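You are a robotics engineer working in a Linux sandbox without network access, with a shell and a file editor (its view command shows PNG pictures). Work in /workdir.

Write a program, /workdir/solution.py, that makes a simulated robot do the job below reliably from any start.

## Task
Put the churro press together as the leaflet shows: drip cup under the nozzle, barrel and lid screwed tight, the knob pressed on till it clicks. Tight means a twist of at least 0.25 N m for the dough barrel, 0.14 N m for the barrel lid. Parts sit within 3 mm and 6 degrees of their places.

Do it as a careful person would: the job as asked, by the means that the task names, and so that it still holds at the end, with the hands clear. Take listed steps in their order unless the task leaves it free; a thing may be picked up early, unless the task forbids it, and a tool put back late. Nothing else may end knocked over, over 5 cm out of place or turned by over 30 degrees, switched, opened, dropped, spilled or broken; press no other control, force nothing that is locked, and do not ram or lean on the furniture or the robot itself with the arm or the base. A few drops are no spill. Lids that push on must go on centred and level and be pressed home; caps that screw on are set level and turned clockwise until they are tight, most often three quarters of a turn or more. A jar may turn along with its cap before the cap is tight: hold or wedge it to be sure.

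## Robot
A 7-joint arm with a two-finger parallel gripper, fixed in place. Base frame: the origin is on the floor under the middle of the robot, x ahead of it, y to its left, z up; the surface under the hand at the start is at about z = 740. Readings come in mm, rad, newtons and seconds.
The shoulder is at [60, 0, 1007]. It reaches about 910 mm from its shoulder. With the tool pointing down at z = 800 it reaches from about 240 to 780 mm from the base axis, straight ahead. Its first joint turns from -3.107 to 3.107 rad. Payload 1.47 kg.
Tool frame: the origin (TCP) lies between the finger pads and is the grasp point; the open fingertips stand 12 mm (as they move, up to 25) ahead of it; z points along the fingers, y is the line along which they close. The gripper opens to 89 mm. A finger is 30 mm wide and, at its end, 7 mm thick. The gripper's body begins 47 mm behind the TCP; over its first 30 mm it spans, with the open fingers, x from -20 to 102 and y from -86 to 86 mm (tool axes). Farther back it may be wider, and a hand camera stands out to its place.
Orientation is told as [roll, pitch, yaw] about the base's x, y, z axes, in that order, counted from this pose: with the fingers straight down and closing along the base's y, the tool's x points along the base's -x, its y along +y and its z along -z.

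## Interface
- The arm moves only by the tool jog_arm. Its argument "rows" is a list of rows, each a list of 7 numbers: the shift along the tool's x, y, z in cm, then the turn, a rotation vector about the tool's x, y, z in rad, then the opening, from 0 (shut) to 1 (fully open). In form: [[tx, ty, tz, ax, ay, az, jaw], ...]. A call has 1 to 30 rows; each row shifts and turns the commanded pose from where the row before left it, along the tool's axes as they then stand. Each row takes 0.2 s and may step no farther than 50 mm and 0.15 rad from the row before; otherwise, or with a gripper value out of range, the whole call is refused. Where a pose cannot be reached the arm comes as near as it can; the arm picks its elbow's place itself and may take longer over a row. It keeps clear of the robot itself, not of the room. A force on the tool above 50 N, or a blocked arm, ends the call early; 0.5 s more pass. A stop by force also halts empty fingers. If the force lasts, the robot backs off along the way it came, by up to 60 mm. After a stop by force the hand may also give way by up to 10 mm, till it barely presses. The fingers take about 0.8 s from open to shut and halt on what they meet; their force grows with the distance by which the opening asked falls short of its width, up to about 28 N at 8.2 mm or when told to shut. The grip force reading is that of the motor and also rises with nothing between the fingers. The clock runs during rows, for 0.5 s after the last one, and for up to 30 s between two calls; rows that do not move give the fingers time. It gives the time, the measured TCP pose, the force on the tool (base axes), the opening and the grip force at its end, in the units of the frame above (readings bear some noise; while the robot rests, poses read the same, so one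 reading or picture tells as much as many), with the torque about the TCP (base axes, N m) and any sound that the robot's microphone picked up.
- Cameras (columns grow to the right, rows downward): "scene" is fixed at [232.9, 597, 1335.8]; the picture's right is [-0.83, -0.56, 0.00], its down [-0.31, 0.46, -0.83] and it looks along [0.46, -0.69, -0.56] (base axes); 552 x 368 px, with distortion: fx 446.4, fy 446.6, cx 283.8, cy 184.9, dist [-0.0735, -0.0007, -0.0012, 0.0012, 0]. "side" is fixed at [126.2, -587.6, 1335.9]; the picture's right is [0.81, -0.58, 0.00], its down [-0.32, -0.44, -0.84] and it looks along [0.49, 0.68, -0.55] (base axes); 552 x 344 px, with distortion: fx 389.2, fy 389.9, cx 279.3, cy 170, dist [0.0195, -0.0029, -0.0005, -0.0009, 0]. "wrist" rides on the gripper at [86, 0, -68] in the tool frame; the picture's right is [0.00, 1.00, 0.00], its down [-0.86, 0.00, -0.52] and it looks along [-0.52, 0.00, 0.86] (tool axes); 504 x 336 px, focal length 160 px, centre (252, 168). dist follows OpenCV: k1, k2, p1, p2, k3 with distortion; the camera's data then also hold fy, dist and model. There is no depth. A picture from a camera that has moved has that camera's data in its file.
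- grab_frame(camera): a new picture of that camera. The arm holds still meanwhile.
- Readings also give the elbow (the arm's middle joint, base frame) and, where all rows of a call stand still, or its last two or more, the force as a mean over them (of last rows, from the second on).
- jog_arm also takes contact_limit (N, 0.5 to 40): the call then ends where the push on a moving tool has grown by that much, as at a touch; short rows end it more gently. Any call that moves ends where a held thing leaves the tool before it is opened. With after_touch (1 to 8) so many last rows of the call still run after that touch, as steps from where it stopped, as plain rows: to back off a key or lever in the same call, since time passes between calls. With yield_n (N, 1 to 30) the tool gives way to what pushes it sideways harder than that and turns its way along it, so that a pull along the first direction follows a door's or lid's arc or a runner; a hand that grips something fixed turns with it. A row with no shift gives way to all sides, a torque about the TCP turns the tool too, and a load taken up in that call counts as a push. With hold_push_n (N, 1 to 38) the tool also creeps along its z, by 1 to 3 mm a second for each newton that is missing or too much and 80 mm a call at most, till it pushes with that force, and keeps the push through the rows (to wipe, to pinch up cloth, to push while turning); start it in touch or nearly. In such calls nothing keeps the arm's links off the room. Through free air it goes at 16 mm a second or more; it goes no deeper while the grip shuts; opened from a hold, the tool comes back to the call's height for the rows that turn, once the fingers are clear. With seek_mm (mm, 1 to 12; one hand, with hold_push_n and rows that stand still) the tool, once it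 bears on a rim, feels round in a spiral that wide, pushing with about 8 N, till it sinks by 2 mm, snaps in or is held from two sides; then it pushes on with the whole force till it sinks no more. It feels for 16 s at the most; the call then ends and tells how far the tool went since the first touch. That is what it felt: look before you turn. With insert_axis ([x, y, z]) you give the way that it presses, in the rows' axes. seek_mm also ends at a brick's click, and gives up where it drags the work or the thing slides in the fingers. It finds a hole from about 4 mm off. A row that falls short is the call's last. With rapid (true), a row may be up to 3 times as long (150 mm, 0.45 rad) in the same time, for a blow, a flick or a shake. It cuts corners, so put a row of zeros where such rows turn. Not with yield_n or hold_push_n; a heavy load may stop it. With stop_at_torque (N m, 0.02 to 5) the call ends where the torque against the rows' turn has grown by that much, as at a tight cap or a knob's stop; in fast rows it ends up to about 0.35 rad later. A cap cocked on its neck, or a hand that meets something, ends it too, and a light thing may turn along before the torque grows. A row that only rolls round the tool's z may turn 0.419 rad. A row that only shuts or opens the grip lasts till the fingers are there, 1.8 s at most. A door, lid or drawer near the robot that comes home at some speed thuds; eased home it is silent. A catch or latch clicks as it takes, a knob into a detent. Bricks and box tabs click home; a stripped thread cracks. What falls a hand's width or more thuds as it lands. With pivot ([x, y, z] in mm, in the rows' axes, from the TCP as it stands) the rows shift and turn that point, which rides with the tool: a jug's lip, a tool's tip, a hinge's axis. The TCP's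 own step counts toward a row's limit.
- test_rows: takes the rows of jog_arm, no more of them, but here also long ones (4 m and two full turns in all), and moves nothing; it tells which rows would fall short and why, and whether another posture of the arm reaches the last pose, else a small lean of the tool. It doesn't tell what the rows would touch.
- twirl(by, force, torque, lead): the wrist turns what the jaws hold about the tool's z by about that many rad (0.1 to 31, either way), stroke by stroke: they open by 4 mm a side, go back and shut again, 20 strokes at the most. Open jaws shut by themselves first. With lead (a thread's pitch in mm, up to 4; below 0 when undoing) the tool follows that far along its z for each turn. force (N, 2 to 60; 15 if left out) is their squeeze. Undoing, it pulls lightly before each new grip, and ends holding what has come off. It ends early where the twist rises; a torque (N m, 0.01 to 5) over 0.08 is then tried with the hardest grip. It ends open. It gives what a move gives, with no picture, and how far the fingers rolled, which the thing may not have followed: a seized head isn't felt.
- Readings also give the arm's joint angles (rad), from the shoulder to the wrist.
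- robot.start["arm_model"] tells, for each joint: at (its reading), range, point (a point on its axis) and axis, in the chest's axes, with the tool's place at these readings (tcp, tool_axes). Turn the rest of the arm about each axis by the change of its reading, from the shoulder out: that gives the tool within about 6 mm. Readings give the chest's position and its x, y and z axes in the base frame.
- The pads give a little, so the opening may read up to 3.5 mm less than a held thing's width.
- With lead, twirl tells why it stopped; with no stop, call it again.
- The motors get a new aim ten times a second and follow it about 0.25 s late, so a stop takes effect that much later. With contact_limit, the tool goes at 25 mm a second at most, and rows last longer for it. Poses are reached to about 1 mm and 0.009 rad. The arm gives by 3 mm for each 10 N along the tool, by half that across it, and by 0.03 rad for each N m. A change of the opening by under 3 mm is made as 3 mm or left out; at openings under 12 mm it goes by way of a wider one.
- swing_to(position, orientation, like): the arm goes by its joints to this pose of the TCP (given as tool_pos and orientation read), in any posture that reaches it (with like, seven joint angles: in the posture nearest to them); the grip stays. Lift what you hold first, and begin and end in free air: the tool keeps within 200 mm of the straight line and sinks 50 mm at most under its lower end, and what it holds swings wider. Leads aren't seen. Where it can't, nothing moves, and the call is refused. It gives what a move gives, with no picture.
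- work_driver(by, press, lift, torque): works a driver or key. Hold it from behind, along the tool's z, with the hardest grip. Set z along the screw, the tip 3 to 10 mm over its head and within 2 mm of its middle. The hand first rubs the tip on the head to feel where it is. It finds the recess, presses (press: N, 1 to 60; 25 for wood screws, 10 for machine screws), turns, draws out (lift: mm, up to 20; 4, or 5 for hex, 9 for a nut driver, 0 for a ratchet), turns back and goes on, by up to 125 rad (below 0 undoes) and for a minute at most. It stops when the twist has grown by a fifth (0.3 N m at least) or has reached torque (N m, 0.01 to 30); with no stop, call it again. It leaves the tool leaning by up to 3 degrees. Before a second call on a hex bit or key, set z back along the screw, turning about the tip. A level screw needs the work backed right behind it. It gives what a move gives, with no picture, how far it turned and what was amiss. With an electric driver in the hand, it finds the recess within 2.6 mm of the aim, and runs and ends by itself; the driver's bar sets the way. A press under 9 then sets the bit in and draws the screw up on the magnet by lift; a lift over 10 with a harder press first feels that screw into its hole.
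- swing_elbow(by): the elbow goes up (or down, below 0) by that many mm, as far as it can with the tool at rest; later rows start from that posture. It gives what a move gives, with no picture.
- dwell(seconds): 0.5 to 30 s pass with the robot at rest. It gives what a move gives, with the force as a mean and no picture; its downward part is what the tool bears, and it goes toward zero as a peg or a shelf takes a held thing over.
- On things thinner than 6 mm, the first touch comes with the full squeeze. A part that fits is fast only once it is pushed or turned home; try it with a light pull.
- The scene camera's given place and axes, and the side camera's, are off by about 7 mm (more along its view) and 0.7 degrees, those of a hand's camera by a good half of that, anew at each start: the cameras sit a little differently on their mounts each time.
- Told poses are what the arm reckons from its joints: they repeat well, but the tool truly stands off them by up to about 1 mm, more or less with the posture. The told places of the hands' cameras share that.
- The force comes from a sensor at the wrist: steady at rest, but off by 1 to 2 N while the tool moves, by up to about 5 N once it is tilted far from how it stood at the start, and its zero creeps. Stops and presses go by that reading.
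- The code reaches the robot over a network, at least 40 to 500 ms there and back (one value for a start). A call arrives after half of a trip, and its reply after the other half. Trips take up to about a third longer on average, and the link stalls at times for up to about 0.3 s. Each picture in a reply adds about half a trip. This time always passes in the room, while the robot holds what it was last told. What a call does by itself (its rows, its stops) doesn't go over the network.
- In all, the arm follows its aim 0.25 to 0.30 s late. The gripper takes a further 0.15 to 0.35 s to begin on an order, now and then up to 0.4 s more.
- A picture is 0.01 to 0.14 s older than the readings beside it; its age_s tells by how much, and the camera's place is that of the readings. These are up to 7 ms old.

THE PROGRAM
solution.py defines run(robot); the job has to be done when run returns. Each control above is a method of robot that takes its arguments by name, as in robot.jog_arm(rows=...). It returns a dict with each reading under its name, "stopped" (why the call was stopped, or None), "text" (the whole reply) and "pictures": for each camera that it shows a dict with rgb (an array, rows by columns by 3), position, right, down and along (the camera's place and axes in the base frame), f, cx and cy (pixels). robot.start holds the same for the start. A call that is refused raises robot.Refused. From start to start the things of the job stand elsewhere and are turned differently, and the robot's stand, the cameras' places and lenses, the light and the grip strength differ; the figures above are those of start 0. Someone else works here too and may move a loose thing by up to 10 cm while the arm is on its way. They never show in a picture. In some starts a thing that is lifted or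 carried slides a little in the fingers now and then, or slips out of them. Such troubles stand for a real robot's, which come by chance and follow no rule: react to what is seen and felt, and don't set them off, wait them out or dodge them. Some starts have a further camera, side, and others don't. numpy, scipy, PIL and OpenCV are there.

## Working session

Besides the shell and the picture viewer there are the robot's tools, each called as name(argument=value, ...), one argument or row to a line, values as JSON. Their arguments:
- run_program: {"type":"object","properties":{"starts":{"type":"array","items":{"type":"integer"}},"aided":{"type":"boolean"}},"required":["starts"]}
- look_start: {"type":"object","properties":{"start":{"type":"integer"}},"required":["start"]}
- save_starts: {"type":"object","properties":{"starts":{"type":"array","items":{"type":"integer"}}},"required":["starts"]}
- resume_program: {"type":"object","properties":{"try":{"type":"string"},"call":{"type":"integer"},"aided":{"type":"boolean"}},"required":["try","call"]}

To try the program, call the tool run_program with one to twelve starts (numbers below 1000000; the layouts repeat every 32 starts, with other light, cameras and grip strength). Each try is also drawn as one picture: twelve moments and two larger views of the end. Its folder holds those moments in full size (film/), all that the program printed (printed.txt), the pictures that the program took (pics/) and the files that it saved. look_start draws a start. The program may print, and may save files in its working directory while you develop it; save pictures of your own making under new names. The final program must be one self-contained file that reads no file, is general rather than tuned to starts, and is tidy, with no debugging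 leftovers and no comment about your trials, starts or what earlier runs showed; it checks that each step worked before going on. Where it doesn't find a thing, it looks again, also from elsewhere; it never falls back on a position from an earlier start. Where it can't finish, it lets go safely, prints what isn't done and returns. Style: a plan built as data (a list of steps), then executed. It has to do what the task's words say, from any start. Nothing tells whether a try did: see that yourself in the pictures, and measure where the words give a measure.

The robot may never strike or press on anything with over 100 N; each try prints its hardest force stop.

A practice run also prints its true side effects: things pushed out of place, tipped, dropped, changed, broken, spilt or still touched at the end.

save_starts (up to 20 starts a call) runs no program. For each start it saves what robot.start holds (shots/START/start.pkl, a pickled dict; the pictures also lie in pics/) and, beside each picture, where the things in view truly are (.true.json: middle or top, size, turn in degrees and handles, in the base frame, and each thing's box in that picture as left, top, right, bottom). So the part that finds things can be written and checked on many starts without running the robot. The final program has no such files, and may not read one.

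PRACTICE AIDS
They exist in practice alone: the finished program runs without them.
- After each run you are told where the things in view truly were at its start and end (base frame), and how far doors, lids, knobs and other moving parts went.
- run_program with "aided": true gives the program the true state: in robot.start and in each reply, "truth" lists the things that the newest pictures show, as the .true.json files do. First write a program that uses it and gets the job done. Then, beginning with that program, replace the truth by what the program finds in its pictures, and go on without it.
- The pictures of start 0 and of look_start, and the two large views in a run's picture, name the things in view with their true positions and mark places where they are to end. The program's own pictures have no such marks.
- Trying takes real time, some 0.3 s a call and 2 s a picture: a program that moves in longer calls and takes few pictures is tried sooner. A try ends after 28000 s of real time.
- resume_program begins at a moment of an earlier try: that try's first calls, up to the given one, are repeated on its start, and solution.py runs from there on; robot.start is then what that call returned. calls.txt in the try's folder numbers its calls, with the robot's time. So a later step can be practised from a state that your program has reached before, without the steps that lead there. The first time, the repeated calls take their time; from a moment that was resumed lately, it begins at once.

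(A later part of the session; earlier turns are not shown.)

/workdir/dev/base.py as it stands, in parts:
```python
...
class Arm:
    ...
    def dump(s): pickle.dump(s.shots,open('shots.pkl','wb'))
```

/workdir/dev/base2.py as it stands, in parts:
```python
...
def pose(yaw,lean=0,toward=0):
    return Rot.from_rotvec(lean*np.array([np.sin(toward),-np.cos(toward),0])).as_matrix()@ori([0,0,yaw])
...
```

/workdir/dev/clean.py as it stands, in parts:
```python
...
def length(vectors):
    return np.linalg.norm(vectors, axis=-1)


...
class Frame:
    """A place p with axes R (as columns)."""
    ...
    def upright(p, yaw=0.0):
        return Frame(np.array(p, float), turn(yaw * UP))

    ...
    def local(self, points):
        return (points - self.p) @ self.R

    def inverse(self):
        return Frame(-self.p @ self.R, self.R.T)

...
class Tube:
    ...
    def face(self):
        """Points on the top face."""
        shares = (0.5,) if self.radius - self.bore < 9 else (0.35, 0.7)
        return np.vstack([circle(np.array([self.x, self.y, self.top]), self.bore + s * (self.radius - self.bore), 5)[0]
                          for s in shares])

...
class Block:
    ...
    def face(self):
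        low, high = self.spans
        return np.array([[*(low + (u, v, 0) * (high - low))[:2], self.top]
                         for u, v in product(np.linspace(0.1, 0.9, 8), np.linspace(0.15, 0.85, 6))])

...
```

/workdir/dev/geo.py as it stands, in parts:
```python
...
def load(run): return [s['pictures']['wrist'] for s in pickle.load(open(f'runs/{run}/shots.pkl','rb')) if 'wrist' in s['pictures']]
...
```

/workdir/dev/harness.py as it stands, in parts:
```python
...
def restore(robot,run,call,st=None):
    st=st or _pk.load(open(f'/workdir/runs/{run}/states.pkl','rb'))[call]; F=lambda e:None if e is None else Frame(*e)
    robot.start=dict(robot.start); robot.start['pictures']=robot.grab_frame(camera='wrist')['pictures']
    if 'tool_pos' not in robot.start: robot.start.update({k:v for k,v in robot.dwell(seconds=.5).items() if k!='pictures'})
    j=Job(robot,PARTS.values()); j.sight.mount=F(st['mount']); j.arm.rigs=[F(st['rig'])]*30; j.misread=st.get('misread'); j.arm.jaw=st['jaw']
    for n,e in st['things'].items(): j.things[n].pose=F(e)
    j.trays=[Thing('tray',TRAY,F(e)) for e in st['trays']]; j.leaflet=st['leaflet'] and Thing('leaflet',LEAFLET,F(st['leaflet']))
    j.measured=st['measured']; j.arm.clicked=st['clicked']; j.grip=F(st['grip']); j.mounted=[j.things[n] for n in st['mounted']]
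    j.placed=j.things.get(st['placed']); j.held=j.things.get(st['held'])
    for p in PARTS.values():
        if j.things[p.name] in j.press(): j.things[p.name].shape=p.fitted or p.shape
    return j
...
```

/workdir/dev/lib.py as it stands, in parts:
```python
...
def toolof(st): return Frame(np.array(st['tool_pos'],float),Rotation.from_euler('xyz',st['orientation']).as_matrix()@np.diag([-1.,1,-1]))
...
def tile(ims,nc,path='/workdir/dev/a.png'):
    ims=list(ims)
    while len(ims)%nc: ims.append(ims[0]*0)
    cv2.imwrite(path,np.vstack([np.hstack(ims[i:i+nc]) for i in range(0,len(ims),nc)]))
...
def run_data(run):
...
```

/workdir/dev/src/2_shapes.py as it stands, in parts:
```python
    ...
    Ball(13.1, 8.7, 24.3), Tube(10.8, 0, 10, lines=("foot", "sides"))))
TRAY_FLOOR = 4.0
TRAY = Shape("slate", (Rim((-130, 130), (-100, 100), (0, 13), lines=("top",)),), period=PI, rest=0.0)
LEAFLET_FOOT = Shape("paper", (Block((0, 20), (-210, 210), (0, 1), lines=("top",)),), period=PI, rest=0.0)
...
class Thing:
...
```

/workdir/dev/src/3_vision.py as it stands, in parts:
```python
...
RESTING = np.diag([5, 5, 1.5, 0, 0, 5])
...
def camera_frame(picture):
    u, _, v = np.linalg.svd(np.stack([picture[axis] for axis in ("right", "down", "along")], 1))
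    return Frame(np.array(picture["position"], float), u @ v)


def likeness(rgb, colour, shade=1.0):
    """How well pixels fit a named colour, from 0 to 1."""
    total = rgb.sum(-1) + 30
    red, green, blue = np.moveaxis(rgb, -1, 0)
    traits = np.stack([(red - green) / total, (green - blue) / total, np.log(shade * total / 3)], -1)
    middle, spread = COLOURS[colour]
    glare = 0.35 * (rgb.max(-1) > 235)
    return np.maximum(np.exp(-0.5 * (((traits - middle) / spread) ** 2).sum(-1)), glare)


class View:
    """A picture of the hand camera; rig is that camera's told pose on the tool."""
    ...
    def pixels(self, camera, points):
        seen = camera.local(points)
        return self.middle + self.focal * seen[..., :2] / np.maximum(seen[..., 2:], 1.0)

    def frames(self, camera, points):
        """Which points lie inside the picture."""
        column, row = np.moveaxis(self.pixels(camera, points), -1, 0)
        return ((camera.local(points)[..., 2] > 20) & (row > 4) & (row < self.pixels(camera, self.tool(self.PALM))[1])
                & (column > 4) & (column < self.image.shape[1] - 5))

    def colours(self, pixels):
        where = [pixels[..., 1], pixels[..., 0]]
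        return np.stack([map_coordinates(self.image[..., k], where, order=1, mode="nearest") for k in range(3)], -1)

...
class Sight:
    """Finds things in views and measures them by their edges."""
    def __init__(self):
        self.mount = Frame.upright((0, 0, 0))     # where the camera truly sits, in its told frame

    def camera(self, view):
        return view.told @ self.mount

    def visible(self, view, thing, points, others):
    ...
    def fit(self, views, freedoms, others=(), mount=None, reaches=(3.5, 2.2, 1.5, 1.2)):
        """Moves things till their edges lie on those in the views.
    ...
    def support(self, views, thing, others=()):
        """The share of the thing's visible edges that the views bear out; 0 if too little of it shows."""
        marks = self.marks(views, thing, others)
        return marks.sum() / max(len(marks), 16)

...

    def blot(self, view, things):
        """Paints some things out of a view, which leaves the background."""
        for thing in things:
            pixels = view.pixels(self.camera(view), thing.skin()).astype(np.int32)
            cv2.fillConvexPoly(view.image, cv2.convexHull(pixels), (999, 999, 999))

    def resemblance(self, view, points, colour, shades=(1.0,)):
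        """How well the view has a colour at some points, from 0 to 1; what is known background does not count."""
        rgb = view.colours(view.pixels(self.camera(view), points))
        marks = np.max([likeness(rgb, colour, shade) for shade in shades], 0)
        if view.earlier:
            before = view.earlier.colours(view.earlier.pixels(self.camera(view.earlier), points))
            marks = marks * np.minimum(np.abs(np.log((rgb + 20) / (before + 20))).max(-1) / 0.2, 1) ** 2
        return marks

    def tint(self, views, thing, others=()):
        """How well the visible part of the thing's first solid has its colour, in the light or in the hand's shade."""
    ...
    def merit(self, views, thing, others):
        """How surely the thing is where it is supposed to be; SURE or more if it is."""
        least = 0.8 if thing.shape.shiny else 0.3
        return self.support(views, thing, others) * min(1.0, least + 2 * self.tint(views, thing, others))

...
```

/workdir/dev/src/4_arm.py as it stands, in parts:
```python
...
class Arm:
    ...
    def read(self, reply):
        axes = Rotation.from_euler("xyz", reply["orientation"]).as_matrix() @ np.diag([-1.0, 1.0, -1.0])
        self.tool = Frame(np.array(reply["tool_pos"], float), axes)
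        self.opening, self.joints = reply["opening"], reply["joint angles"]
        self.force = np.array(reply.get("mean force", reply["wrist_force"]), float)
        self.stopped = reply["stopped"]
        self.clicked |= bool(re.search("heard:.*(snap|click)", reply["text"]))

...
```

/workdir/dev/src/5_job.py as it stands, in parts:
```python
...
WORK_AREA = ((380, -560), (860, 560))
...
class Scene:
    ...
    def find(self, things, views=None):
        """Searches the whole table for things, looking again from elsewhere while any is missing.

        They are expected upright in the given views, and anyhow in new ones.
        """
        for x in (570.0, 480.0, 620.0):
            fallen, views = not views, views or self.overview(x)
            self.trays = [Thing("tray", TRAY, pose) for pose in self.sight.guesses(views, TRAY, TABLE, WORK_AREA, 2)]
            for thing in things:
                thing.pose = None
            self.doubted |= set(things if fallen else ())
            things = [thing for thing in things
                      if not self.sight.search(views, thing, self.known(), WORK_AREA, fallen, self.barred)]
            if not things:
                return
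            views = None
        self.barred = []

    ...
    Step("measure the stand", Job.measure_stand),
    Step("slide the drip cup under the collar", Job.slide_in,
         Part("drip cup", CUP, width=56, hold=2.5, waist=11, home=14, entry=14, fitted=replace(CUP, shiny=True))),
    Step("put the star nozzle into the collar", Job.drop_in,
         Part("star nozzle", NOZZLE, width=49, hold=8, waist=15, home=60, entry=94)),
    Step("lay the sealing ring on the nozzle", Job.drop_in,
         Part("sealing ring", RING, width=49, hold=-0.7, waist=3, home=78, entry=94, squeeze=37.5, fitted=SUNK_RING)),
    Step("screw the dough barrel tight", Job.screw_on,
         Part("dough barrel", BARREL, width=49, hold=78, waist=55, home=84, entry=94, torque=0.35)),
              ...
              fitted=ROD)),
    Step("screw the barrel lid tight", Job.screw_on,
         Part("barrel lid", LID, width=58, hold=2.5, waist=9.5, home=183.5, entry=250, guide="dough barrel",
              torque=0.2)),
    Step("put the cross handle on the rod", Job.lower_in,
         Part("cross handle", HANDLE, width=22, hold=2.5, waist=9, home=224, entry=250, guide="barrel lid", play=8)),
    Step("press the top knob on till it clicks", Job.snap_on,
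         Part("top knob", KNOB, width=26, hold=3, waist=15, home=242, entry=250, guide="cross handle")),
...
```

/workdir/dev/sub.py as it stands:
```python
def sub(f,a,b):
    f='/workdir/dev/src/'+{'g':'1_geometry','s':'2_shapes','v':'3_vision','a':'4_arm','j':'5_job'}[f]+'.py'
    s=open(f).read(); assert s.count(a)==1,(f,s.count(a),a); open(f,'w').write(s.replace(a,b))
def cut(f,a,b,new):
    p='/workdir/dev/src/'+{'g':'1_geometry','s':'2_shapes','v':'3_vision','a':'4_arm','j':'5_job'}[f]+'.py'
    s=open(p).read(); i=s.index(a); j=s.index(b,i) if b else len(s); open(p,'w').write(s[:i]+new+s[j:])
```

save_starts(
  starts=[260,261,262,263,264,265,266,267,268,269,270,271,272,273,274,275,276,277,278,279],
)

```text
shots/260: start.pkl, pics/000_scene.true.json, pics/000_wrist.true.json, pics/000_side.true.json
shots/261: start.pkl, pics/000_scene.true.json, pics/000_wrist.true.json, pics/000_side.true.json
shots/262: start.pkl, pics/000_scene.true.json, pics/000_wrist.true.json, pics/000_side.true.json
shots/263: start.pkl, pics/000_scene.true.json, pics/000_wrist.true.json, pics/000_side.true.json
shots/264: start.pkl, pics/000_scene.true.json, pics/000_wrist.true.json, pics/000_side.true.json
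shots/265: start.pkl, pics/000_scene.true.json, pics/000_wrist.true.json, pics/000_side.true.json
shots/266: start.pkl, pics/000_scene.true.json, pics/000_wrist.true.json, pics/000_side.true.json
shots/267: start.pkl, pics/000_scene.true.json, pics/000_wrist.true.json, pics/000_side.true.json
shots/268: start.pkl, pics/000_scene.true.json, pics/000_wrist.true.json, pics/000_side.true.json
shots/269: start.pkl, pics/000_scene.true.json, pics/000_wrist.true.json, pics/000_side.true.json
shots/270: start.pkl, pics/000_scene.true.json, pics/000_wrist.true.json, pics/000_side.true.json
shots/271: start.pkl, pics/000_scene.true.json, pics/000_wrist.true.json, pics/000_side.true.json
shots/272: start.pkl, pics/000_scene.true.json, pics/000_wrist.true.json, pics/000_side.true.json
shots/273: start.pkl, pics/000_scene.true.json, pics/000_wrist.true.json, pics/000_side.true.json
shots/274: start.pkl, pics/000_scene.true.json, pics/000_wrist.true.json, pics/000_side.true.json
shots/275: start.pkl, pics/000_scene.true.json, pics/000_wrist.true.json, pics/000_side.true.json
shots/276: start.pkl, pics/000_scene.true.json, pics/000_wrist.true.json, pics/000_side.true.json
shots/277: start.pkl, pics/000_scene.true.json, pics/000_wrist.true.json, pics/000_side.true.json
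shots/278: start.pkl, pics/000_scene.true.json, pics/000_wrist.true.json, pics/000_side.true.json
shots/279: start.pkl, pics/000_scene.true.json, pics/000_wrist.true.json, pics/000_side.true.json
```

save_starts(
  starts=[280,281,282,283,284,285,286,287,288,289,290,291,292,293,294,295,296,297,98,102],
)

```text
shots/280: start.pkl, pics/000_scene.true.json, pics/000_wrist.true.json, pics/000_side.true.json
shots/281: start.pkl, pics/000_scene.true.json, pics/000_wrist.true.json, pics/000_side.true.json
shots/282: start.pkl, pics/000_scene.true.json, pics/000_wrist.true.json, pics/000_side.true.json
shots/283: start.pkl, pics/000_scene.true.json, pics/000_wrist.true.json, pics/000_side.true.json
shots/284: start.pkl, pics/000_scene.true.json, pics/000_wrist.true.json, pics/000_side.true.json
shots/285: start.pkl, pics/000_scene.true.json, pics/000_wrist.true.json, pics/000_side.true.json
shots/286: start.pkl, pics/000_scene.true.json, pics/000_wrist.true.json, pics/000_side.true.json
shots/287: start.pkl, pics/000_scene.true.json, pics/000_wrist.true.json, pics/000_side.true.json
shots/288: start.pkl, pics/000_scene.true.json, pics/000_wrist.true.json, pics/000_side.true.json
shots/289: start.pkl, pics/000_scene.true.json, pics/000_wrist.true.json, pics/000_side.true.json
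shots/290: start.pkl, pics/000_scene.true.json, pics/000_wrist.true.json, pics/000_side.true.json
shots/291: start.pkl, pics/000_scene.true.json, pics/000_wrist.true.json, pics/000_side.true.json
shots/292: start.pkl, pics/000_scene.true.json, pics/000_wrist.true.json, pics/000_side.true.json
shots/293: start.pkl, pics/000_scene.true.json, pics/000_wrist.true.json, pics/000_side.true.json
shots/294: start.pkl, pics/000_scene.true.json, pics/000_wrist.true.json, pics/000_side.true.json
shots/295: start.pkl, pics/000_scene.true.json, pics/000_wrist.true.json, pics/000_side.true.json
shots/296: start.pkl, pics/000_scene.true.json, pics/000_wrist.true.json, pics/000_side.true.json
shots/297: start.pkl, pics/000_scene.true.json, pics/000_wrist.true.json, pics/000_side.true.json
shots/98: start.pkl, pics/000_scene.true.json, pics/000_wrist.true.json, pics/000_side.true.json
shots/102: start.pkl, pics/000_scene.true.json, pics/000_wrist.true.json, pics/000_side.true.json
```

```bash
cd /workdir; cat > dev/cams.py <<'E'
exec(open('/workdir/dev/lib.py').read())
rows={}
for d in sorted(glob.glob('/workdir/shots/*'),key=lambda d:int(d.split('/')[-1])):
    s=int(d.split('/')[-1]); st=pickle.load(open(d+'/start.pkl','rb')); pic=st['pictures']['wrist']; raw=pic['rgb'].astype(np.float32)
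    rig=toolof(st).inverse()@camera_frame(pic); v=View(pic,rig,st['opening'])
    tr=json.load(open(d+'/pics/000_wrist.true.json')); tr=tr if isinstance(tr,list) else tr.get('things',tr.get('truth'))
    cols=[]
    for t in tr:
        if 'tray' in t['name']:
            fr=Frame.upright([*t['centre'][:2],744],np.radians(t['yaw']))
            pts=fr(np.array([[x,y,0] for x in np.linspace(-115,115,14) for y in np.linspace(-85,85,12)]))
            pts=pts[v.frames(v.told,pts)]; cols.append(v.colours(v.pixels(v.told,pts)))
    if not cols: continue
    c=np.vstack(cols); tray=np.median(c,0)
    g=raw.mean(2); hp=g-cv2.medianBlur(g,3); noise=np.mean(np.abs(cv2.Laplacian(g,cv2.CV_32F))[200:300,215:290])
    # sharpness: ratio of strongest fine gradients to coarse ones
    def gr(sg): 
        b=gaussian_filter(g,sg); return np.hypot(*np.gradient(b))
    a,b=gr(0.6),gr(2.0); m=b>np.quantile(b,.97); sharp=np.quantile(a[m],.9)/np.quantile(b[m],.9)
    palm=np.median(raw[328:335,200:300].reshape(-1,3),0)
    rows[s]=(np.log(tray[0]/tray[1]),np.log(tray[2]/tray[1]),tray.mean(),noise,sharp,np.log(palm[0]/palm[1]),np.log(palm[2]/palm[1]),palm.mean(),g.mean(),pic['f'])
pickle.dump(rows,open('/workdir/dev/cams.pkl','wb'))
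A=np.array(list(rows.values())); K=np.array(list(rows))
for i,n in enumerate('tray r/g,tray b/g,tray level,noise,sharp,palm r/g,palm b/g,palm level,mean,f'.split(',')):
    o=np.argsort(A[:,i]); print(f'{n:11}',np.quantile(A[:,i],[0,.05,.25,.5,.75,.95,1]),'lo',K[o[:5]],'hi',K[o[-5:]],' first32',np.array([A[K<32,i].min(),A[K<32,i].max()]))
for s in (98,102): print(s,np.array(rows[s]))
print(np.corrcoef(A[:,:9].T))
E
python dev/cams.py
```

```text
tray r/g    [-0.11 -0.08 -0.05 -0.02  0.01  0.04  0.07] lo [  1  21  22 253  29] hi [211  32 263 281  17]  first32 [-0.11  0.07]
tray b/g    [-0.16 -0.13 -0.09 -0.05 -0.02  0.03  0.07] lo [ 36   3 245 273 281] hi [ 8  2 22  1 29]  first32 [-0.15  0.07]
tray level  [ 79.41  97.53 107.53 114.01 123.85 137.46 142.78] lo [230 275 265 295 102] hi [204 266   0 244  35]  first32 [106.47 141.61]
noise       [ 5.23  8.36 11.68 16.33 26.88 39.49 44.91] lo [206 225 279 286 257] hi [ 16   8  17 248 250]  first32 [ 9.62 42.56]
sharp       [1.7  1.77 1.92 2.21 2.41 2.68 2.72] lo [206 225 279 239 287] hi [201 242 248 295 205]  first32 [1.86 2.66]
palm r/g    [-0.07 -0.02  0.02  0.05  0.08  0.16  0.39] lo [ 29 230  30  21 291] hi [281  16  39 258 240]  first32 [-0.07  0.19]
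palm b/g    [-0.76 -0.19 -0.11 -0.07 -0.04  0.    0.05] lo [240 258  16 281 287] hi [291  21 207 288  29]  first32 [-0.22  0.05]
palm level  [ 65.33 108.67 123.5  136.67 150.5  186.   250.67] lo [240 216  34 258   5] hi [  0 218  29 238 211]  first32 [107.33 217.83]
mean        [ 88.92  95.6  103.75 110.18 117.27 133.17 146.72] lo [225 265 275 102 258] hi [244 211 266  35   0]  first32 [ 98.46 146.72]
f           [160. 160. 160. 160. 160. 160. 160.] lo [0 1 2 3 4] hi [293 294 295 296 297]  first32 [160. 160.]Traceback (most recent call last):
  File "/workdir/dev/cams.py", line 26, in <module>
    for s in (98,102): print(s,np.array(rows[s]))
                                        ~~~~^^^
KeyError: 98
```

```bash
cd /workdir; python - <<'E'
s=open('dev/cams.py').read()
s=s.replace("tr=json.load(open(d+'/pics/000_wrist.true.json')); tr=tr if isinstance(tr,list) else tr.get('things',tr.get('truth'))",
"""tr={}
    for f in glob.glob(d+'/pics/*.true.json'):
        x=json.load(open(f)); x=x if isinstance(x,list) else x.get('things',x.get('truth'))
        for t in x: tr[t['name']]=t
    tr=list(tr.values())""")
open('dev/cams.py','w').write(s)
E
python dev/cams.py; cat > /tmp/v.py <<'E'
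exec(open('/workdir/dev/lib.py').read())
ims=[]
for s in (206,225,279,230,275,265,240,258,281,98,102,295):
    im=pickle.load(open(f'/workdir/shots/{s}/start.pkl','rb'))['pictures']['wrist']['rgb'][...,::-1].copy(); cv2.putText(im,str(s),(3,14),0,.5,(255,0,255),1); ims.append(im)
tile(ims,3)
E
python /tmp/v.py
```

```text
tray r/g    [-0.11 -0.08 -0.05 -0.02  0.01  0.04  0.07] lo [  1  21  22 253  29] hi [211  32 263 281  17]  first32 [-0.11  0.07]
tray b/g    [-0.16 -0.13 -0.09 -0.05 -0.02  0.03  0.07] lo [ 36   3 245 273 281] hi [ 8  2 22  1 29]  first32 [-0.15  0.07]
tray level  [ 79.41  97.53 107.53 114.01 123.85 137.46 142.78] lo [230 275 265 295 102] hi [204 266   0 244  35]  first32 [106.47 141.61]
noise       [ 5.23  8.36 11.68 16.33 26.88 39.49 44.91] lo [206 225 279 286 257] hi [ 16   8  17 248 250]  first32 [ 9.62 42.56]
sharp       [1.7  1.77 1.92 2.21 2.41 2.68 2.72] lo [206 225 279 239 287] hi [201 242 248 295 205]  first32 [1.86 2.66]
palm r/g    [-0.07 -0.02  0.02  0.05  0.08  0.16  0.39] lo [ 29 230  30  21 291] hi [281  16  39 258 240]  first32 [-0.07  0.19]
palm b/g    [-0.76 -0.19 -0.11 -0.07 -0.04  0.    0.05] lo [240 258  16 281 287] hi [291  21 207 288  29]  first32 [-0.22  0.05]
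palm level  [ 65.33 108.67 123.5  136.67 150.5  186.   250.67] lo [240 216  34 258   5] hi [  0 218  29 238 211]  first32 [107.33 217.83]
mean        [ 88.92  95.6  103.75 110.18 117.27 133.17 146.72] lo [225 265 275 102 258] hi [244 211 266  35   0]  first32 [ 98.46 146.72]
f           [160. 160. 160. 160. 160. 160. 160.] lo [0 1 2 3 4] hi [293 294 295 296 297]  first32 [160. 160.]Traceback (most recent call last):
  File "/workdir/dev/cams.py", line 30, in <module>
    for s in (98,102): print(s,np.array(rows[s]))
                                        ~~~~^^^
KeyError: 98
```

View /workdir/dev/a.png

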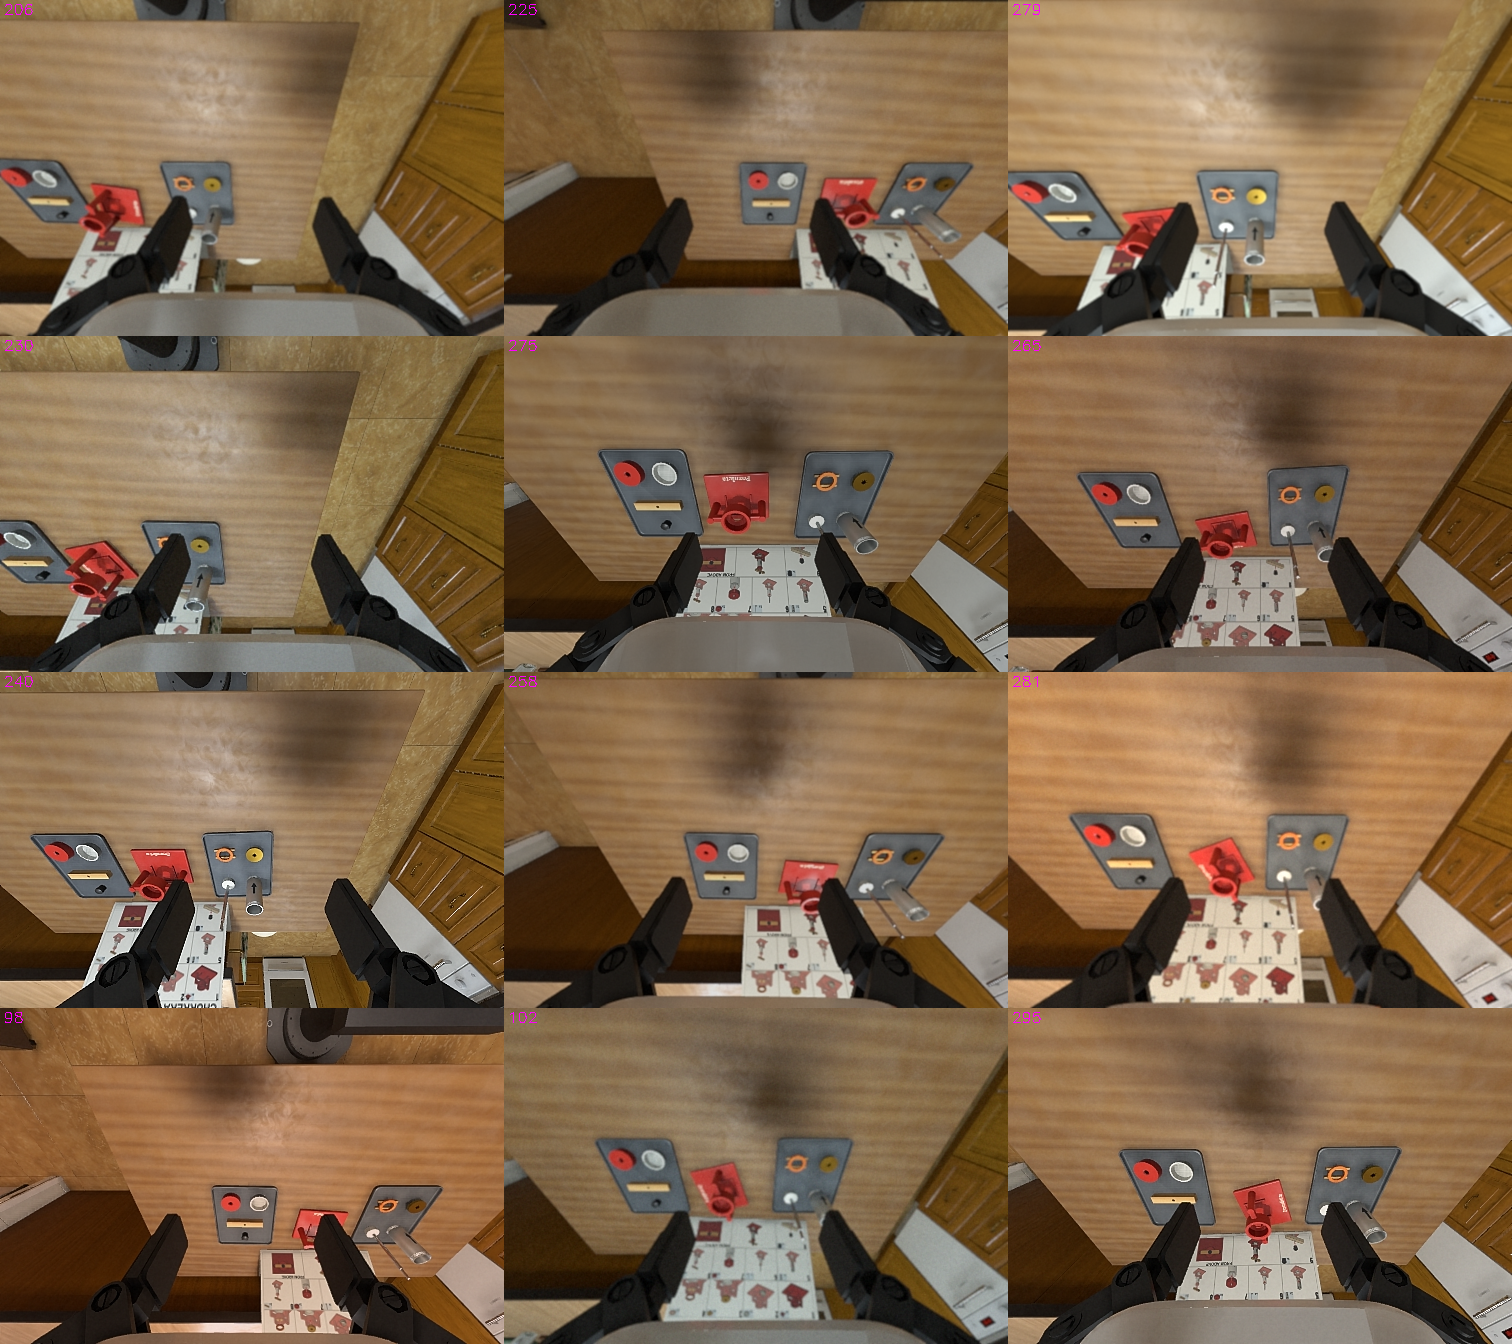

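```bash
cd /workdir; cat > dev/cams2.py <<'E'
exec(open('/workdir/dev/lib.py').read())
def sharpness(raw):
    g=raw.astype(np.float32).mean(2)
    def gr(sg): b=gaussian_filter(g,sg); return np.hypot(*np.gradient(b))
    a,b=gr(0.6),gr(2.0); m=b>np.quantile(b,.97); return np.quantile(a[m],.9)/np.quantile(b[m],.9)
def grain(raw):
    g=raw.astype(np.float32).mean(2); return np.median(np.abs(g-gaussian_filter(g,1.5))[220:300,225:280])
if __name__=='__main__':
  for d in sorted(sum([glob.glob(f'/workdir/runs/{p}*') for p in ('038','043','044','045')],[])):
    run=d.split('/')[-1]; S=pickle.load(open(d+'/shots.pkl','rb'))[:3]; st=pickle.load(open(d+'/states.pkl','rb')); st=next(v for v in st.values() if v['trays'] and v['leaflet'])
    sight=Sight(); sight.mount=Frame(*st['mount']); cols=[]; tab=[]
    for s in S:
        v=View(s['pictures']['wrist'],Frame(*s['rig']),88.7); cam=sight.camera(v)
        for t in st['trays']:
            pts=Frame(*t)(np.array([[x,y,4] for x in np.linspace(-110,110,14) for y in np.linspace(-80,80,12)])); pts=pts[v.frames(cam,pts)]; cols.append(v.colours(v.pixels(cam,pts)))
        tab.append(v.image[200:300,190:310].reshape(-1,3))
    c=np.median(np.vstack(cols),0); w=np.median(np.vstack(tab),0); raw=S[1]['pictures']['wrist']['rgb']
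    print(run,'tray',np.log(c[[0,2]]/c[1]),round(c.mean()),'table',np.log(w[[0,2]]/w[1]),round(w.mean()),'sharp %.2f grain %.1f'%(sharpness(raw),grain(raw)), 'start sharp %.2f'%sharpness(pickle.load(open(d+'/start.pkl','rb'))['pictures']['wrist']['rgb']))
E
python dev/cams2.py
```

```text
038_start1 tray [-0.11  0.11] 108 table [ 0.16 -0.24] 105 sharp 1.81 grain 1.0 start sharp 1.98
038_start10 tray [ 0.04 -0.03] 107 table [ 0.3  -0.37] 114 sharp 2.00 grain 1.1 start sharp 2.20
038_start11 tray [-0.06  0.01] 97 table [ 0.23 -0.35] 95 sharp 2.59 grain 1.2 start sharp 2.44
038_start12 tray [0.03 0.  ] 120 table [ 0.27 -0.33] 118 sharp 2.29 grain 0.9 start sharp 2.49
038_start13 tray [-0.04  0.03] 112 table [ 0.22 -0.31] 122 sharp 2.00 grain 1.0 start sharp 2.21
038_start14 tray [-0.04  0.04] 108 table [ 0.24 -0.32] 103 sharp 2.35 grain 0.9 start sharp 2.50
038_start15 tray [ 0.02 -0.02] 105 table [ 0.29 -0.36] 106 sharp 1.76 grain 0.9 start sharp 1.77
038_start2 tray [-0.03  0.08] 114 table [ 0.24 -0.26] 104 sharp 2.37 grain 0.9 start sharp 2.47
043_start16 tray [-0.02 -0.02] 102 table [ 0.25 -0.37] 102 sharp 2.59 grain 1.0 start sharp 2.58
043_start17 tray [ 0.06 -0.09] 105 table [ 0.32 -0.44] 104 sharp 2.56 grain 1.6 start sharp 2.66
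043_start18 tray [ 0.03 -0.01] 125 table [ 0.28 -0.34] 122 sharp 2.22 grain 1.1 start sharp 2.24
043_start19 tray [-0.04  0.01] 114 table [ 0.22 -0.31] 118 sharp 1.94 grain 0.8 start sharp 1.98
043_start20 tray [-0.   -0.02] 108 table [ 0.26 -0.35] 109 sharp 1.84 grain 0.9 start sharp 1.86
043_start21 tray [-0.08  0.1 ] 114 table [ 0.2  -0.26] 105 sharp 2.16 grain 1.4 start sharp 2.11
043_start22 tray [-0.1   0.11] 121 table [ 0.17 -0.23] 117 sharp 2.09 grain 0.9 start sharp 2.08
043_start23 tray [-0.03  0.03] 109 table [ 0.25 -0.34] 105 sharp 2.37 grain 0.8 start sharp 2.50
044_start24 tray [-0.01  0.05] 121 table [ 0.24 -0.29] 120 sharp 2.15 grain 1.0 start sharp 2.00
044_start25 tray [0. 0.] 113 table [ 0.27 -0.33] 114 sharp 2.47 grain 1.0 start sharp 2.41
044_start26 tray [-0.06  0.03] 120 table [ 0.19 -0.31] 115 sharp 1.77 grain 1.2 start sharp 1.95
044_start27 tray [ 0.03 -0.06] 113 table [ 0.29 -0.4 ] 116 sharp 2.07 grain 1.1 start sharp 2.29
044_start28 tray [-0.04  0.05] 109 table [ 0.23 -0.29] 107 sharp 1.92 grain 1.5 start sharp 1.81
044_start29 tray [-0.1  0.1] 137 table [ 0.17 -0.23] 123 sharp 2.03 grain 1.7 start sharp 1.92
044_start30 tray [-0.07  0.  ] 108 table [ 0.21 -0.35] 103 sharp 2.03 grain 0.8 start sharp 1.92
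044_start31 tray [ 0.03 -0.01] 116 table [ 0.28 -0.34] 116 sharp 2.39 grain 1.0 start sharp 2.42
045_start100 tray [-0.01  0.01] 113 table [ 0.27 -0.34] 107 sharp 2.02 grain 1.2 start sharp 2.09
045_start101 tray [0.   0.03] 113 table [ 0.26 -0.31] 107 sharp 1.94 grain 1.0 start sharp 1.88
045_start102 tray [-0.06  0.04] 102 table [ 0.21 -0.32] 97 sharp 1.74 grain 1.4 start sharp 1.81
045_start103 tray [-0.02  0.05] 106 table [ 0.24 -0.31] 103 sharp 2.33 grain 1.3 start sharp 2.23
045_start96 tray [-0.03  0.03] 108 table [ 0.25 -0.32] 97 sharp 2.39 grain 1.5 start sharp 2.37
045_start97 tray [-0.09  0.07] 107 table [ 0.19 -0.27] 107 sharp 2.46 grain 1.5 start sharp 2.40
045_start98 tray [ 0.12 -0.07] 95 table [ 0.39 -0.42] 94 sharp 2.38 grain 0.9 start sharp 2.29
045_start99 tray [-0.05  0.05] 113 table [ 0.22 -0.3 ] 108 sharp 2.30 grain 1.7 start sharp 2.41
```

```bash
cd /workdir; cat > /tmp/ed.py <<'E'
exec(open('/workdir/dev/sub.py').read())
sub('v','''def likeness(rgb, colour, shade=1.0):
    """How well pixels fit a named colour, from 0 to 1."""
    total = rgb.sum(-1) + 30
    red, green, blue = np.moveaxis(rgb, -1, 0)
''','''def likeness(rgb, colour, gains, shade=1.0):
    """How well pixels fit a named colour, from 0 to 1, once they are scaled by the gains."""
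    red, green, blue = np.moveaxis(rgb * gains, -1, 0)
    total = red + green + blue + 30
''')
sub('v','''        self.mount = Frame.upright((0, 0, 0))     # where the camera truly sits, in its told frame
''','''        self.mount = Frame.upright((0, 0, 0))     # where the camera truly sits, in its told frame
        self.gains = np.ones(3)                   # what evens out its colour cast and brightness
''')
sub('v','''    def blot(self, view, things):
''','''    def balance(self, views, trays):
        """Takes the camera's colour cast and brightness from the grey of the trays."""
        points = np.vstack([tray.pose(TRAY.solids[0].face()) for tray in trays])
        rgb = np.vstack([view.colours(view.pixels(self.camera(view), points[self.visible(view, None, points, ())]))
                         for view in views])
        self.gains = np.clip(TRAY_GREY / np.median(rgb, 0), 0.6, 1.7)

    def blot(self, view, things):
''')
sub('v','likeness(rgb, colour, shade) for','likeness(rgb, colour, self.gains, shade) for')
sub('s','TRAY_FLOOR = 4.0\n','TRAY_FLOOR, TRAY_GREY = 4.0, (108, 111, 114)\n')
sub('j','''TABLE, WORK_AREA, 2)]
''','''TABLE, WORK_AREA, 2)]
            self.sight.balance(views, self.trays)
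''')
E
python /tmp/ed.py; cat > dev/reg.py <<'E'
# replay the recorded checks, with the pictures as they were or degraded; writes one row for each
import sys
exec(open('/workdir/dev/cams2.py').read().split("if __name__")[0])
def degrade(V,target,noise,level,rng):
    raw=V[1].raw; sg=0
    while sharpness(gaussian_filter(raw.astype(np.float32),(sg,sg,0)))>target and sg<2: sg+=.1
    cast=np.exp(rng.uniform(-.08,.08,3))*level
    for v in V:
        if v is None: continue
        im=gaussian_filter(v.raw.astype(np.float32),(sg,sg,0))*np.minimum(cast,1.05)+noise*rng.normal(size=v.raw.shape)*.5+noise*rng.normal(size=v.raw.shape[:2])[...,None]
        v.raw=np.clip(im,0,255).astype(np.uint8); v.image=gaussian_filter(v.raw.astype(np.float32),(.6,.6,0))
def load(run,bad):
    V,F=run_data(run)
    if bad: degrade(V,1.62,2.5,.9,np.random.default_rng(int(run.split('start')[1])))
    st=pickle.load(open(f'/workdir/runs/{run}/states.pkl','rb')); st=next(v for v in st.values() if v['trays'] and v['leaflet'])
    S=Sight(); S.mount=Frame(*st['mount']); S.balance(V[:3],[Thing('tray',TRAY,Frame(*t)) for t in st['trays']])
    for f in F: f['S'].gains=S.gains
    return V,F
def context(f):
    t=f['T'][f['name']]; v=f['views'][-1]; st=f['T'].get('stand') or f['T'].get('press')
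    if f['kind']!='confirm': return f['kind']
    if f['name']=='press': return 'press%d'%(len(t.shape.solids)>10)
    loc=v.tool.local(t.pose.p); op=2*abs(v.hand.shape.solids[0].y[0])
    W={'drip cup':56,'star nozzle':49,'sealing ring':40,'dough barrel':49,'plunger':10,'barrel lid':58,'cross handle':22,'top knob':26}[f['name']]
    if abs(op-W)<5.5 and abs(loc[1])<5 and length(loc)<190: return 'held'
    if st and length((t.pose.p-st.pose.p)[:2])<12: return 'seated'
    return 'hover' if abs(loc[1])<8 and v.tool.p[2]<min(935,t.pose.p[2]+t.shape.height+50) else 'far'
RUNS=[d.split('/')[-1] for d in sorted(sum([glob.glob(f'/workdir/runs/{p}*') for p in ('038','043','044','045')],[]))]
def rows_of(run,bad):
    V,F=load(run,bad); rows=[]; lim=48 if run=='045_start98' else 16 if run=='045_start102' else 999
    for i,f in enumerate(F):
        if f['k']>lim or f['name'] not in f['T'] or not(f['ok'] or lim<999): continue
        t=f['T'][f['name']]; O=[o for o in f['T'].values() if o is not t]; S=f['S']; ctx=context(f); g=replace(t)
        if ctx=='search' and f['k']>2 or ctx=='study': continue
        S.fit(f['views'],{g:RESTING},O,reaches=(5,3.5,2.2,1.5,1.2))
        rows.append(dict(run=run,i=i,k=f['k'],name=f['name'],ctx=ctx,sup=S.support(f['views'],g,O),tint=S.tint(f['views'],g,O),merit=S.merit(f['views'],g,O),shift=length(g.pose.p-t.pose.p)))
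    return rows
def report(rows):
    for key in sorted({(r['ctx'],r['name']) for r in rows}):
        R=[r for r in rows if (r['ctx'],r['name'])==key]; q=lambda n,p=(0,.05,.5):np.quantile([r[n] for r in R],p); w=min(R,key=lambda r:r['merit'])
        print(f'{key[0]:7}{key[1]:13} n{len(R):3} merit',q('merit'),'sup',q('sup'),'tint',q('tint'),'shift',q('shift',(.5,.95)),w['run'],w['k'])
if __name__=='__main__':
    from multiprocessing import Pool
    cv2.setNumThreads(1)
    for bad in eval(sys.argv[1]):
        with Pool(2) as p: rows=sum(p.starmap(rows_of,[(r,bad) for r in RUNS]),[])
        pickle.dump(rows,open(f'/workdir/dev/reg{bad}.pkl','wb')); print('degraded' if bad else 'as taken'); report(rows)
E
time OMP_NUM_THREADS=1 OPENBLAS_NUM_THREADS=1 python dev/reg.py '[0,1]'
```

```text
as taken
far    barrel lid    n 62 merit [0.6  0.65 0.75] sup [0.6  0.65 0.75] tint [0.53 0.66 0.76] shift [0.25 0.58] 038_start15 6
far    cross handle  n 96 merit [0.65 0.66 0.77] sup [0.65 0.66 0.77] tint [0.41 0.45 0.78] shift [0.22 0.67] 044_start26 6
far    dough barrel  n 93 merit [0.49 0.61 0.76] sup [0.49 0.61 0.76] tint [0.35 0.56 0.61] shift [0.13 0.42] 045_start101 25
far    drip cup      n 31 merit [0.53 0.62 0.84] sup [0.53 0.62 0.84] tint [0.77 0.78 0.89] shift [0.18 0.48] 045_start102 6
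far    plunger       n152 merit [0.57 0.62 0.73] sup [0.57 0.62 0.73] tint [0.64 0.69 0.86] shift [0.2  0.97] 038_start15 32
far    sealing ring  n 62 merit [0.55 0.66 0.72] sup [0.65 0.67 0.72] tint [0.23 0.32 0.61] shift [0.4  0.74] 044_start24 19
far    star nozzle   n 31 merit [0.29 0.48 0.67] sup [0.67 0.7  0.79] tint [0.04 0.14 0.27] shift [0.49 0.84] 045_start100 13
far    top knob      n121 merit [0.39 0.46 0.63] sup [0.39 0.46 0.63] tint [0.4  0.43 0.58] shift [0.19 0.31] 045_start99 59
held   barrel lid    n122 merit [0.6  0.64 0.71] sup [0.6  0.64 0.71] tint [0.59 0.71 0.82] shift [0.02 0.07] 038_start15 43
held   cross handle  n 88 merit [0.5  0.56 0.72] sup [0.65 0.7  0.8 ] tint [0.19 0.21 0.32] shift [0.02 0.08] 043_start22 48
held   dough barrel  n120 merit [0.41 0.53 0.67] sup [0.41 0.53 0.67] tint [0.39 0.44 0.57] shift [0.04 0.16] 038_start12 27
held   drip cup      n 93 merit [0.51 0.65 0.8 ] sup [0.51 0.65 0.8 ] tint [0.35 0.41 0.64] shift [0.03 0.1 ] 044_start30 10
held   plunger       n 90 merit [0.59 0.63 0.72] sup [0.59 0.63 0.72] tint [0.64 0.7  0.82] shift [0.07 0.6 ] 043_start20 34
held   sealing ring  n 91 merit [0.43 0.45 0.54] sup [0.43 0.45 0.54] tint [0.37 0.48 0.69] shift [0.26 0.96] 038_start15 21
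held   star nozzle   n 90 merit [0.64 0.68 0.77] sup [0.64 0.68 0.77] tint [0.58 0.65 0.71] shift [0.04 0.12] 038_start15 16
held   top knob      n 98 merit [0.54 0.65 0.84] sup [0.54 0.65 0.84] tint [0.63 0.69 0.77] shift [0.46 1.5 ] 044_start25 55
hover  barrel lid    n 34 merit [0.65 0.67 0.75] sup [0.65 0.67 0.75] tint [0.73 0.77 0.85] shift [0.05 0.12] 043_start20 39
hover  cross handle  n 33 merit [0.43 0.67 0.78] sup [0.53 0.8  0.87] tint [0.23 0.25 0.31] shift [0.07 0.49] 044_start29 51
hover  dough barrel  n 31 merit [0.47 0.49 0.6 ] sup [0.47 0.49 0.6 ] tint [0.39 0.7  0.76] shift [0.1  0.34] 045_start101 26
hover  drip cup      n 31 merit [0.74 0.75 0.87] sup [0.74 0.75 0.87] tint [0.67 0.7  0.87] shift [0.05 0.24] 044_start26 7
hover  sealing ring  n 32 merit [0.57 0.58 0.63] sup [0.57 0.58 0.63] tint [0.46 0.51 0.59] shift [0.13 0.33] 038_start15 20
hover  star nozzle   n 30 merit [0.63 0.64 0.73] sup [0.63 0.64 0.73] tint [0.6  0.61 0.7 ] shift [0.09 0.26] 043_start20 14
hover  top knob      n 29 merit [0.51 0.54 0.66] sup [0.51 0.54 0.66] tint [0.79 0.81 0.88] shift [0.24 0.67] 045_start99 60
press0 press         n277 merit [0.46 0.52 0.67] sup [0.46 0.52 0.67] tint [0.36 0.6  0.71] shift [0.02 0.52] 043_start21 14
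press1 press         n423 merit [0.39 0.48 0.65] sup [0.39 0.48 0.65] tint [0.29 0.38 0.57] shift [0.08 0.9 ] 044_start26 35
search barrel lid    n 32 merit [0.58 0.6  0.7 ] sup [0.58 0.6  0.7 ] tint [0.66 0.68 0.73] shift [0.07 0.18] 043_start20 2
search cross handle  n 32 merit [0.59 0.61 0.73] sup [0.59 0.61 0.73] tint [0.67 0.68 0.75] shift [0.06 0.16] 044_start26 2
search dough barrel  n 32 merit [0.48 0.49 0.62] sup [0.48 0.49 0.62] tint [0.66 0.69 0.75] shift [0.16 0.58] 043_start20 2
search drip cup      n 32 merit [0.43 0.47 0.71] sup [0.43 0.47 0.71] tint [0.64 0.66 0.7 ] shift [0.12 0.42] 045_start102 2
search plunger       n 32 merit [0.5  0.54 0.64] sup [0.5  0.54 0.64] tint [0.7  0.73 0.81] shift [0.06 0.39] 044_start29 2
search sealing ring  n 32 merit [0.61 0.63 0.69] sup [0.61 0.63 0.69] tint [0.43 0.47 0.53] shift [0.08 0.26] 044_start26 2
search stand         n 32 merit [0.43 0.45 0.59] sup [0.43 0.45 0.59] tint [0.62 0.62 0.66] shift [0.05 0.15] 044_start26 2
search star nozzle   n 32 merit [0.59 0.65 0.76] sup [0.59 0.65 0.76] tint [0.5  0.51 0.64] shift [0.07 0.38] 045_start101 2
search top knob      n 32 merit [0.56 0.62 0.76] sup [0.56 0.62 0.76] tint [0.43 0.46 0.54] shift [0.13 0.34] 038_start15 2
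seated barrel lid    n 30 merit [0.65 0.67 0.72] sup [0.65 0.67 0.72] tint [0.6  0.63 0.7 ] shift [0.09 0.21] 043_start22 44
seated cross handle  n 29 merit [0.63 0.64 0.74] sup [0.63 0.64 0.74] tint [0.38 0.44 0.52] shift [0.01 0.05] 045_start101 50
seated dough barrel  n 30 merit [0.62 0.64 0.7 ] sup [0.62 0.64 0.7 ] tint [0.33 0.36 0.4 ] shift [0.06 0.25] 044_start29 35
seated drip cup      n 67 merit [0.34 0.38 0.68] sup [0.34 0.38 0.68] tint [0.22 0.27 0.32] shift [0.35 1.02] 045_start102 15
seated plunger       n 30 merit [0.4  0.46 0.59] sup [0.4  0.46 0.59] tint [0.63 0.65 0.84] shift [0.29 0.72] 043_start20 37
seated sealing ring  n 30 merit [0.79 0.82 0.87] sup [0.79 0.82 0.87] tint [0.48 0.55 0.62] shift [0.18 0.28] 043_start20 24
seated star nozzle   n 30 merit [0.5  0.54 0.79] sup [0.5  0.54 0.79] tint [0.39 0.43 0.49] shift [0.1  0.31] 038_start13 19
seated top knob      n 29 merit [0.61 0.64 0.71] sup [0.61 0.64 0.71] tint [0.42 0.46 0.53] shift [0.49 0.62] 044_start30 65
degraded
far    barrel lid    n 62 merit [0.55 0.57 0.63] sup [0.55 0.57 0.63] tint [0.51 0.63 0.77] shift [0.33 0.6 ] 044_start24 44
far    cross handle  n 96 merit [0.55 0.59 0.69] sup [0.55 0.59 0.69] tint [0.4  0.48 0.78] shift [0.45 1.  ] 044_start29 10
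far    dough barrel  n 93 merit [0.36 0.4  0.59] sup [0.36 0.4  0.59] tint [0.34 0.58 0.64] shift [0.43 0.95] 045_start101 25
far    drip cup      n 31 merit [0.37 0.41 0.5 ] sup [0.37 0.41 0.5 ] tint [0.8  0.82 0.9 ] shift [0.59 1.15] 045_start100 6
far    plunger       n152 merit [0.47 0.55 0.63] sup [0.47 0.55 0.63] tint [0.7  0.74 0.86] shift [0.36 0.8 ] 038_start2 45
far    sealing ring  n 62 merit [0.29 0.36 0.64] sup [0.51 0.52 0.64] tint [0.13 0.19 0.47] shift [0.5  1.22] 044_start31 13
far    star nozzle   n 31 merit [0.23 0.23 0.43] sup [0.67 0.7  0.78] tint [0.   0.   0.12] shift [0.42 0.78] 044_start30 13
far    top knob      n121 merit [0.31 0.36 0.59] sup [0.31 0.36 0.59] tint [0.36 0.4  0.56] shift [0.33 0.97] 044_start29 69
held   barrel lid    n122 merit [0.49 0.52 0.58] sup [0.49 0.52 0.58] tint [0.59 0.7  0.81] shift [0.18 0.38] 038_start15 43
held   cross handle  n 88 merit [0.35 0.44 0.58] sup [0.51 0.53 0.64] tint [0.19 0.21 0.32] shift [0.12 0.5 ] 043_start22 48
held   dough barrel  n120 merit [0.32 0.39 0.54] sup [0.32 0.39 0.54] tint [0.39 0.44 0.56] shift [0.24 0.53] 038_start12 27
held   drip cup      n 93 merit [0.46 0.54 0.66] sup [0.46 0.55 0.66] tint [0.28 0.39 0.64] shift [0.09 0.27] 044_start30 10
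held   plunger       n 90 merit [0.43 0.44 0.54] sup [0.43 0.44 0.54] tint [0.63 0.71 0.82] shift [0.33 1.01] 044_start29 39
held   sealing ring  n 91 merit [0.39 0.41 0.46] sup [0.39 0.41 0.46] tint [0.48 0.54 0.69] shift [0.46 1.66] 044_start30 21
held   star nozzle   n 90 merit [0.47 0.52 0.6 ] sup [0.47 0.52 0.6 ] tint [0.59 0.64 0.71] shift [0.27 0.67] 045_start101 16
held   top knob      n 98 merit [0.48 0.52 0.7 ] sup [0.48 0.52 0.7 ] tint [0.62 0.68 0.75] shift [0.56 1.52] 044_start25 55
hover  barrel lid    n 34 merit [0.56 0.56 0.62] sup [0.56 0.56 0.62] tint [0.71 0.75 0.83] shift [0.18 0.4 ] 044_start30 39
hover  cross handle  n 33 merit [0.43 0.58 0.69] sup [0.51 0.68 0.77] tint [0.24 0.26 0.31] shift [0.15 0.56] 044_start29 51
hover  dough barrel  n 31 merit [0.35 0.36 0.44] sup [0.35 0.36 0.44] tint [0.39 0.71 0.77] shift [0.34 0.99] 045_start103 26
hover  drip cup      n 31 merit [0.67 0.68 0.74] sup [0.67 0.68 0.74] tint [0.7  0.71 0.89] shift [0.2  0.44] 044_start30 7
hover  sealing ring  n 32 merit [0.52 0.52 0.55] sup [0.52 0.52 0.55] tint [0.56 0.57 0.65] shift [0.39 0.84] 044_start30 20
hover  star nozzle   n 30 merit [0.55 0.56 0.62] sup [0.55 0.56 0.62] tint [0.6  0.61 0.69] shift [0.27 0.61] 043_start20 14
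hover  top knob      n 29 merit [0.41 0.43 0.5 ] sup [0.41 0.43 0.5 ] tint [0.81 0.82 0.87] shift [0.34 0.76] 043_start16 61
press0 press         n277 merit [0.41 0.46 0.52] sup [0.41 0.46 0.52] tint [0.36 0.6  0.72] shift [0.27 1.28] 043_start21 14
press1 press         n423 merit [0.27 0.34 0.44] sup [0.27 0.34 0.44] tint [0.14 0.34 0.56] shift [0.52 2.12] 044_start29 66
search barrel lid    n 32 merit [0.54 0.58 0.64] sup [0.54 0.58 0.64] tint [0.68 0.7  0.76] shift [0.26 0.65] 043_start20 2
search cross handle  n 32 merit [0.59 0.6  0.7 ] sup [0.59 0.6  0.7 ] tint [0.66 0.68 0.75] shift [0.23 0.78] 043_start20 2
search dough barrel  n 32 merit [0.36 0.39 0.44] sup [0.36 0.39 0.44] tint [0.67 0.7  0.76] shift [0.47 0.94] 038_start14 2
search drip cup      n 32 merit [0.33 0.36 0.42] sup [0.33 0.36 0.42] tint [0.63 0.65 0.69] shift [0.82 1.46] 044_start29 2
search plunger       n 32 merit [0.45 0.48 0.54] sup [0.45 0.48 0.54] tint [0.71 0.74 0.83] shift [0.28 0.89] 044_start29 2
search sealing ring  n 32 merit [0.53 0.56 0.6 ] sup [0.53 0.56 0.6 ] tint [0.36 0.39 0.47] shift [0.25 0.45] 044_start29 2
search stand         n 32 merit [0.38 0.39 0.46] sup [0.38 0.39 0.46] tint [0.61 0.61 0.65] shift [0.27 0.5 ] 044_start26 2
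search star nozzle   n 32 merit [0.51 0.53 0.66] sup [0.51 0.53 0.66] tint [0.41 0.5  0.63] shift [0.29 0.74] 044_start26 2
search top knob      n 32 merit [0.57 0.62 0.72] sup [0.57 0.62 0.72] tint [0.43 0.44 0.49] shift [0.24 0.46] 038_start15 2
seated barrel lid    n 30 merit [0.5  0.51 0.57] sup [0.5  0.51 0.57] tint [0.59 0.62 0.68] shift [0.23 0.48] 043_start17 52
seated cross handle  n 29 merit [0.51 0.53 0.58] sup [0.51 0.53 0.58] tint [0.37 0.43 0.52] shift [0.16 0.4 ] 045_start101 50
seated dough barrel  n 30 merit [0.51 0.52 0.6 ] sup [0.51 0.53 0.6 ] tint [0.33 0.35 0.4 ] shift [0.24 0.78] 043_start21 35
seated drip cup      n 67 merit [0.34 0.37 0.49] sup [0.34 0.37 0.49] tint [0.23 0.27 0.34] shift [0.46 0.95] 045_start102 16
seated plunger       n 30 merit [0.35 0.38 0.47] sup [0.35 0.38 0.47] tint [0.59 0.62 0.85] shift [0.45 1.41] 044_start29 41
seated sealing ring  n 30 merit [0.63 0.66 0.74] sup [0.63 0.66 0.74] tint [0.53 0.55 0.62] shift [0.22 0.55] 043_start20 24
seated star nozzle   n 30 merit [0.31 0.35 0.5 ] sup [0.31 0.35 0.51] tint [0.34 0.37 0.46] shift [0.59 1.87] 044_start29 22
seated top knob      n 29 merit [0.52 0.56 0.68] sup [0.52 0.56 0.68] tint [0.42 0.45 0.5 ] shift [0.45 0.63] 045_start103 56
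real	3m21.162s
user	5m50.075s
sys	0m8.086s
```

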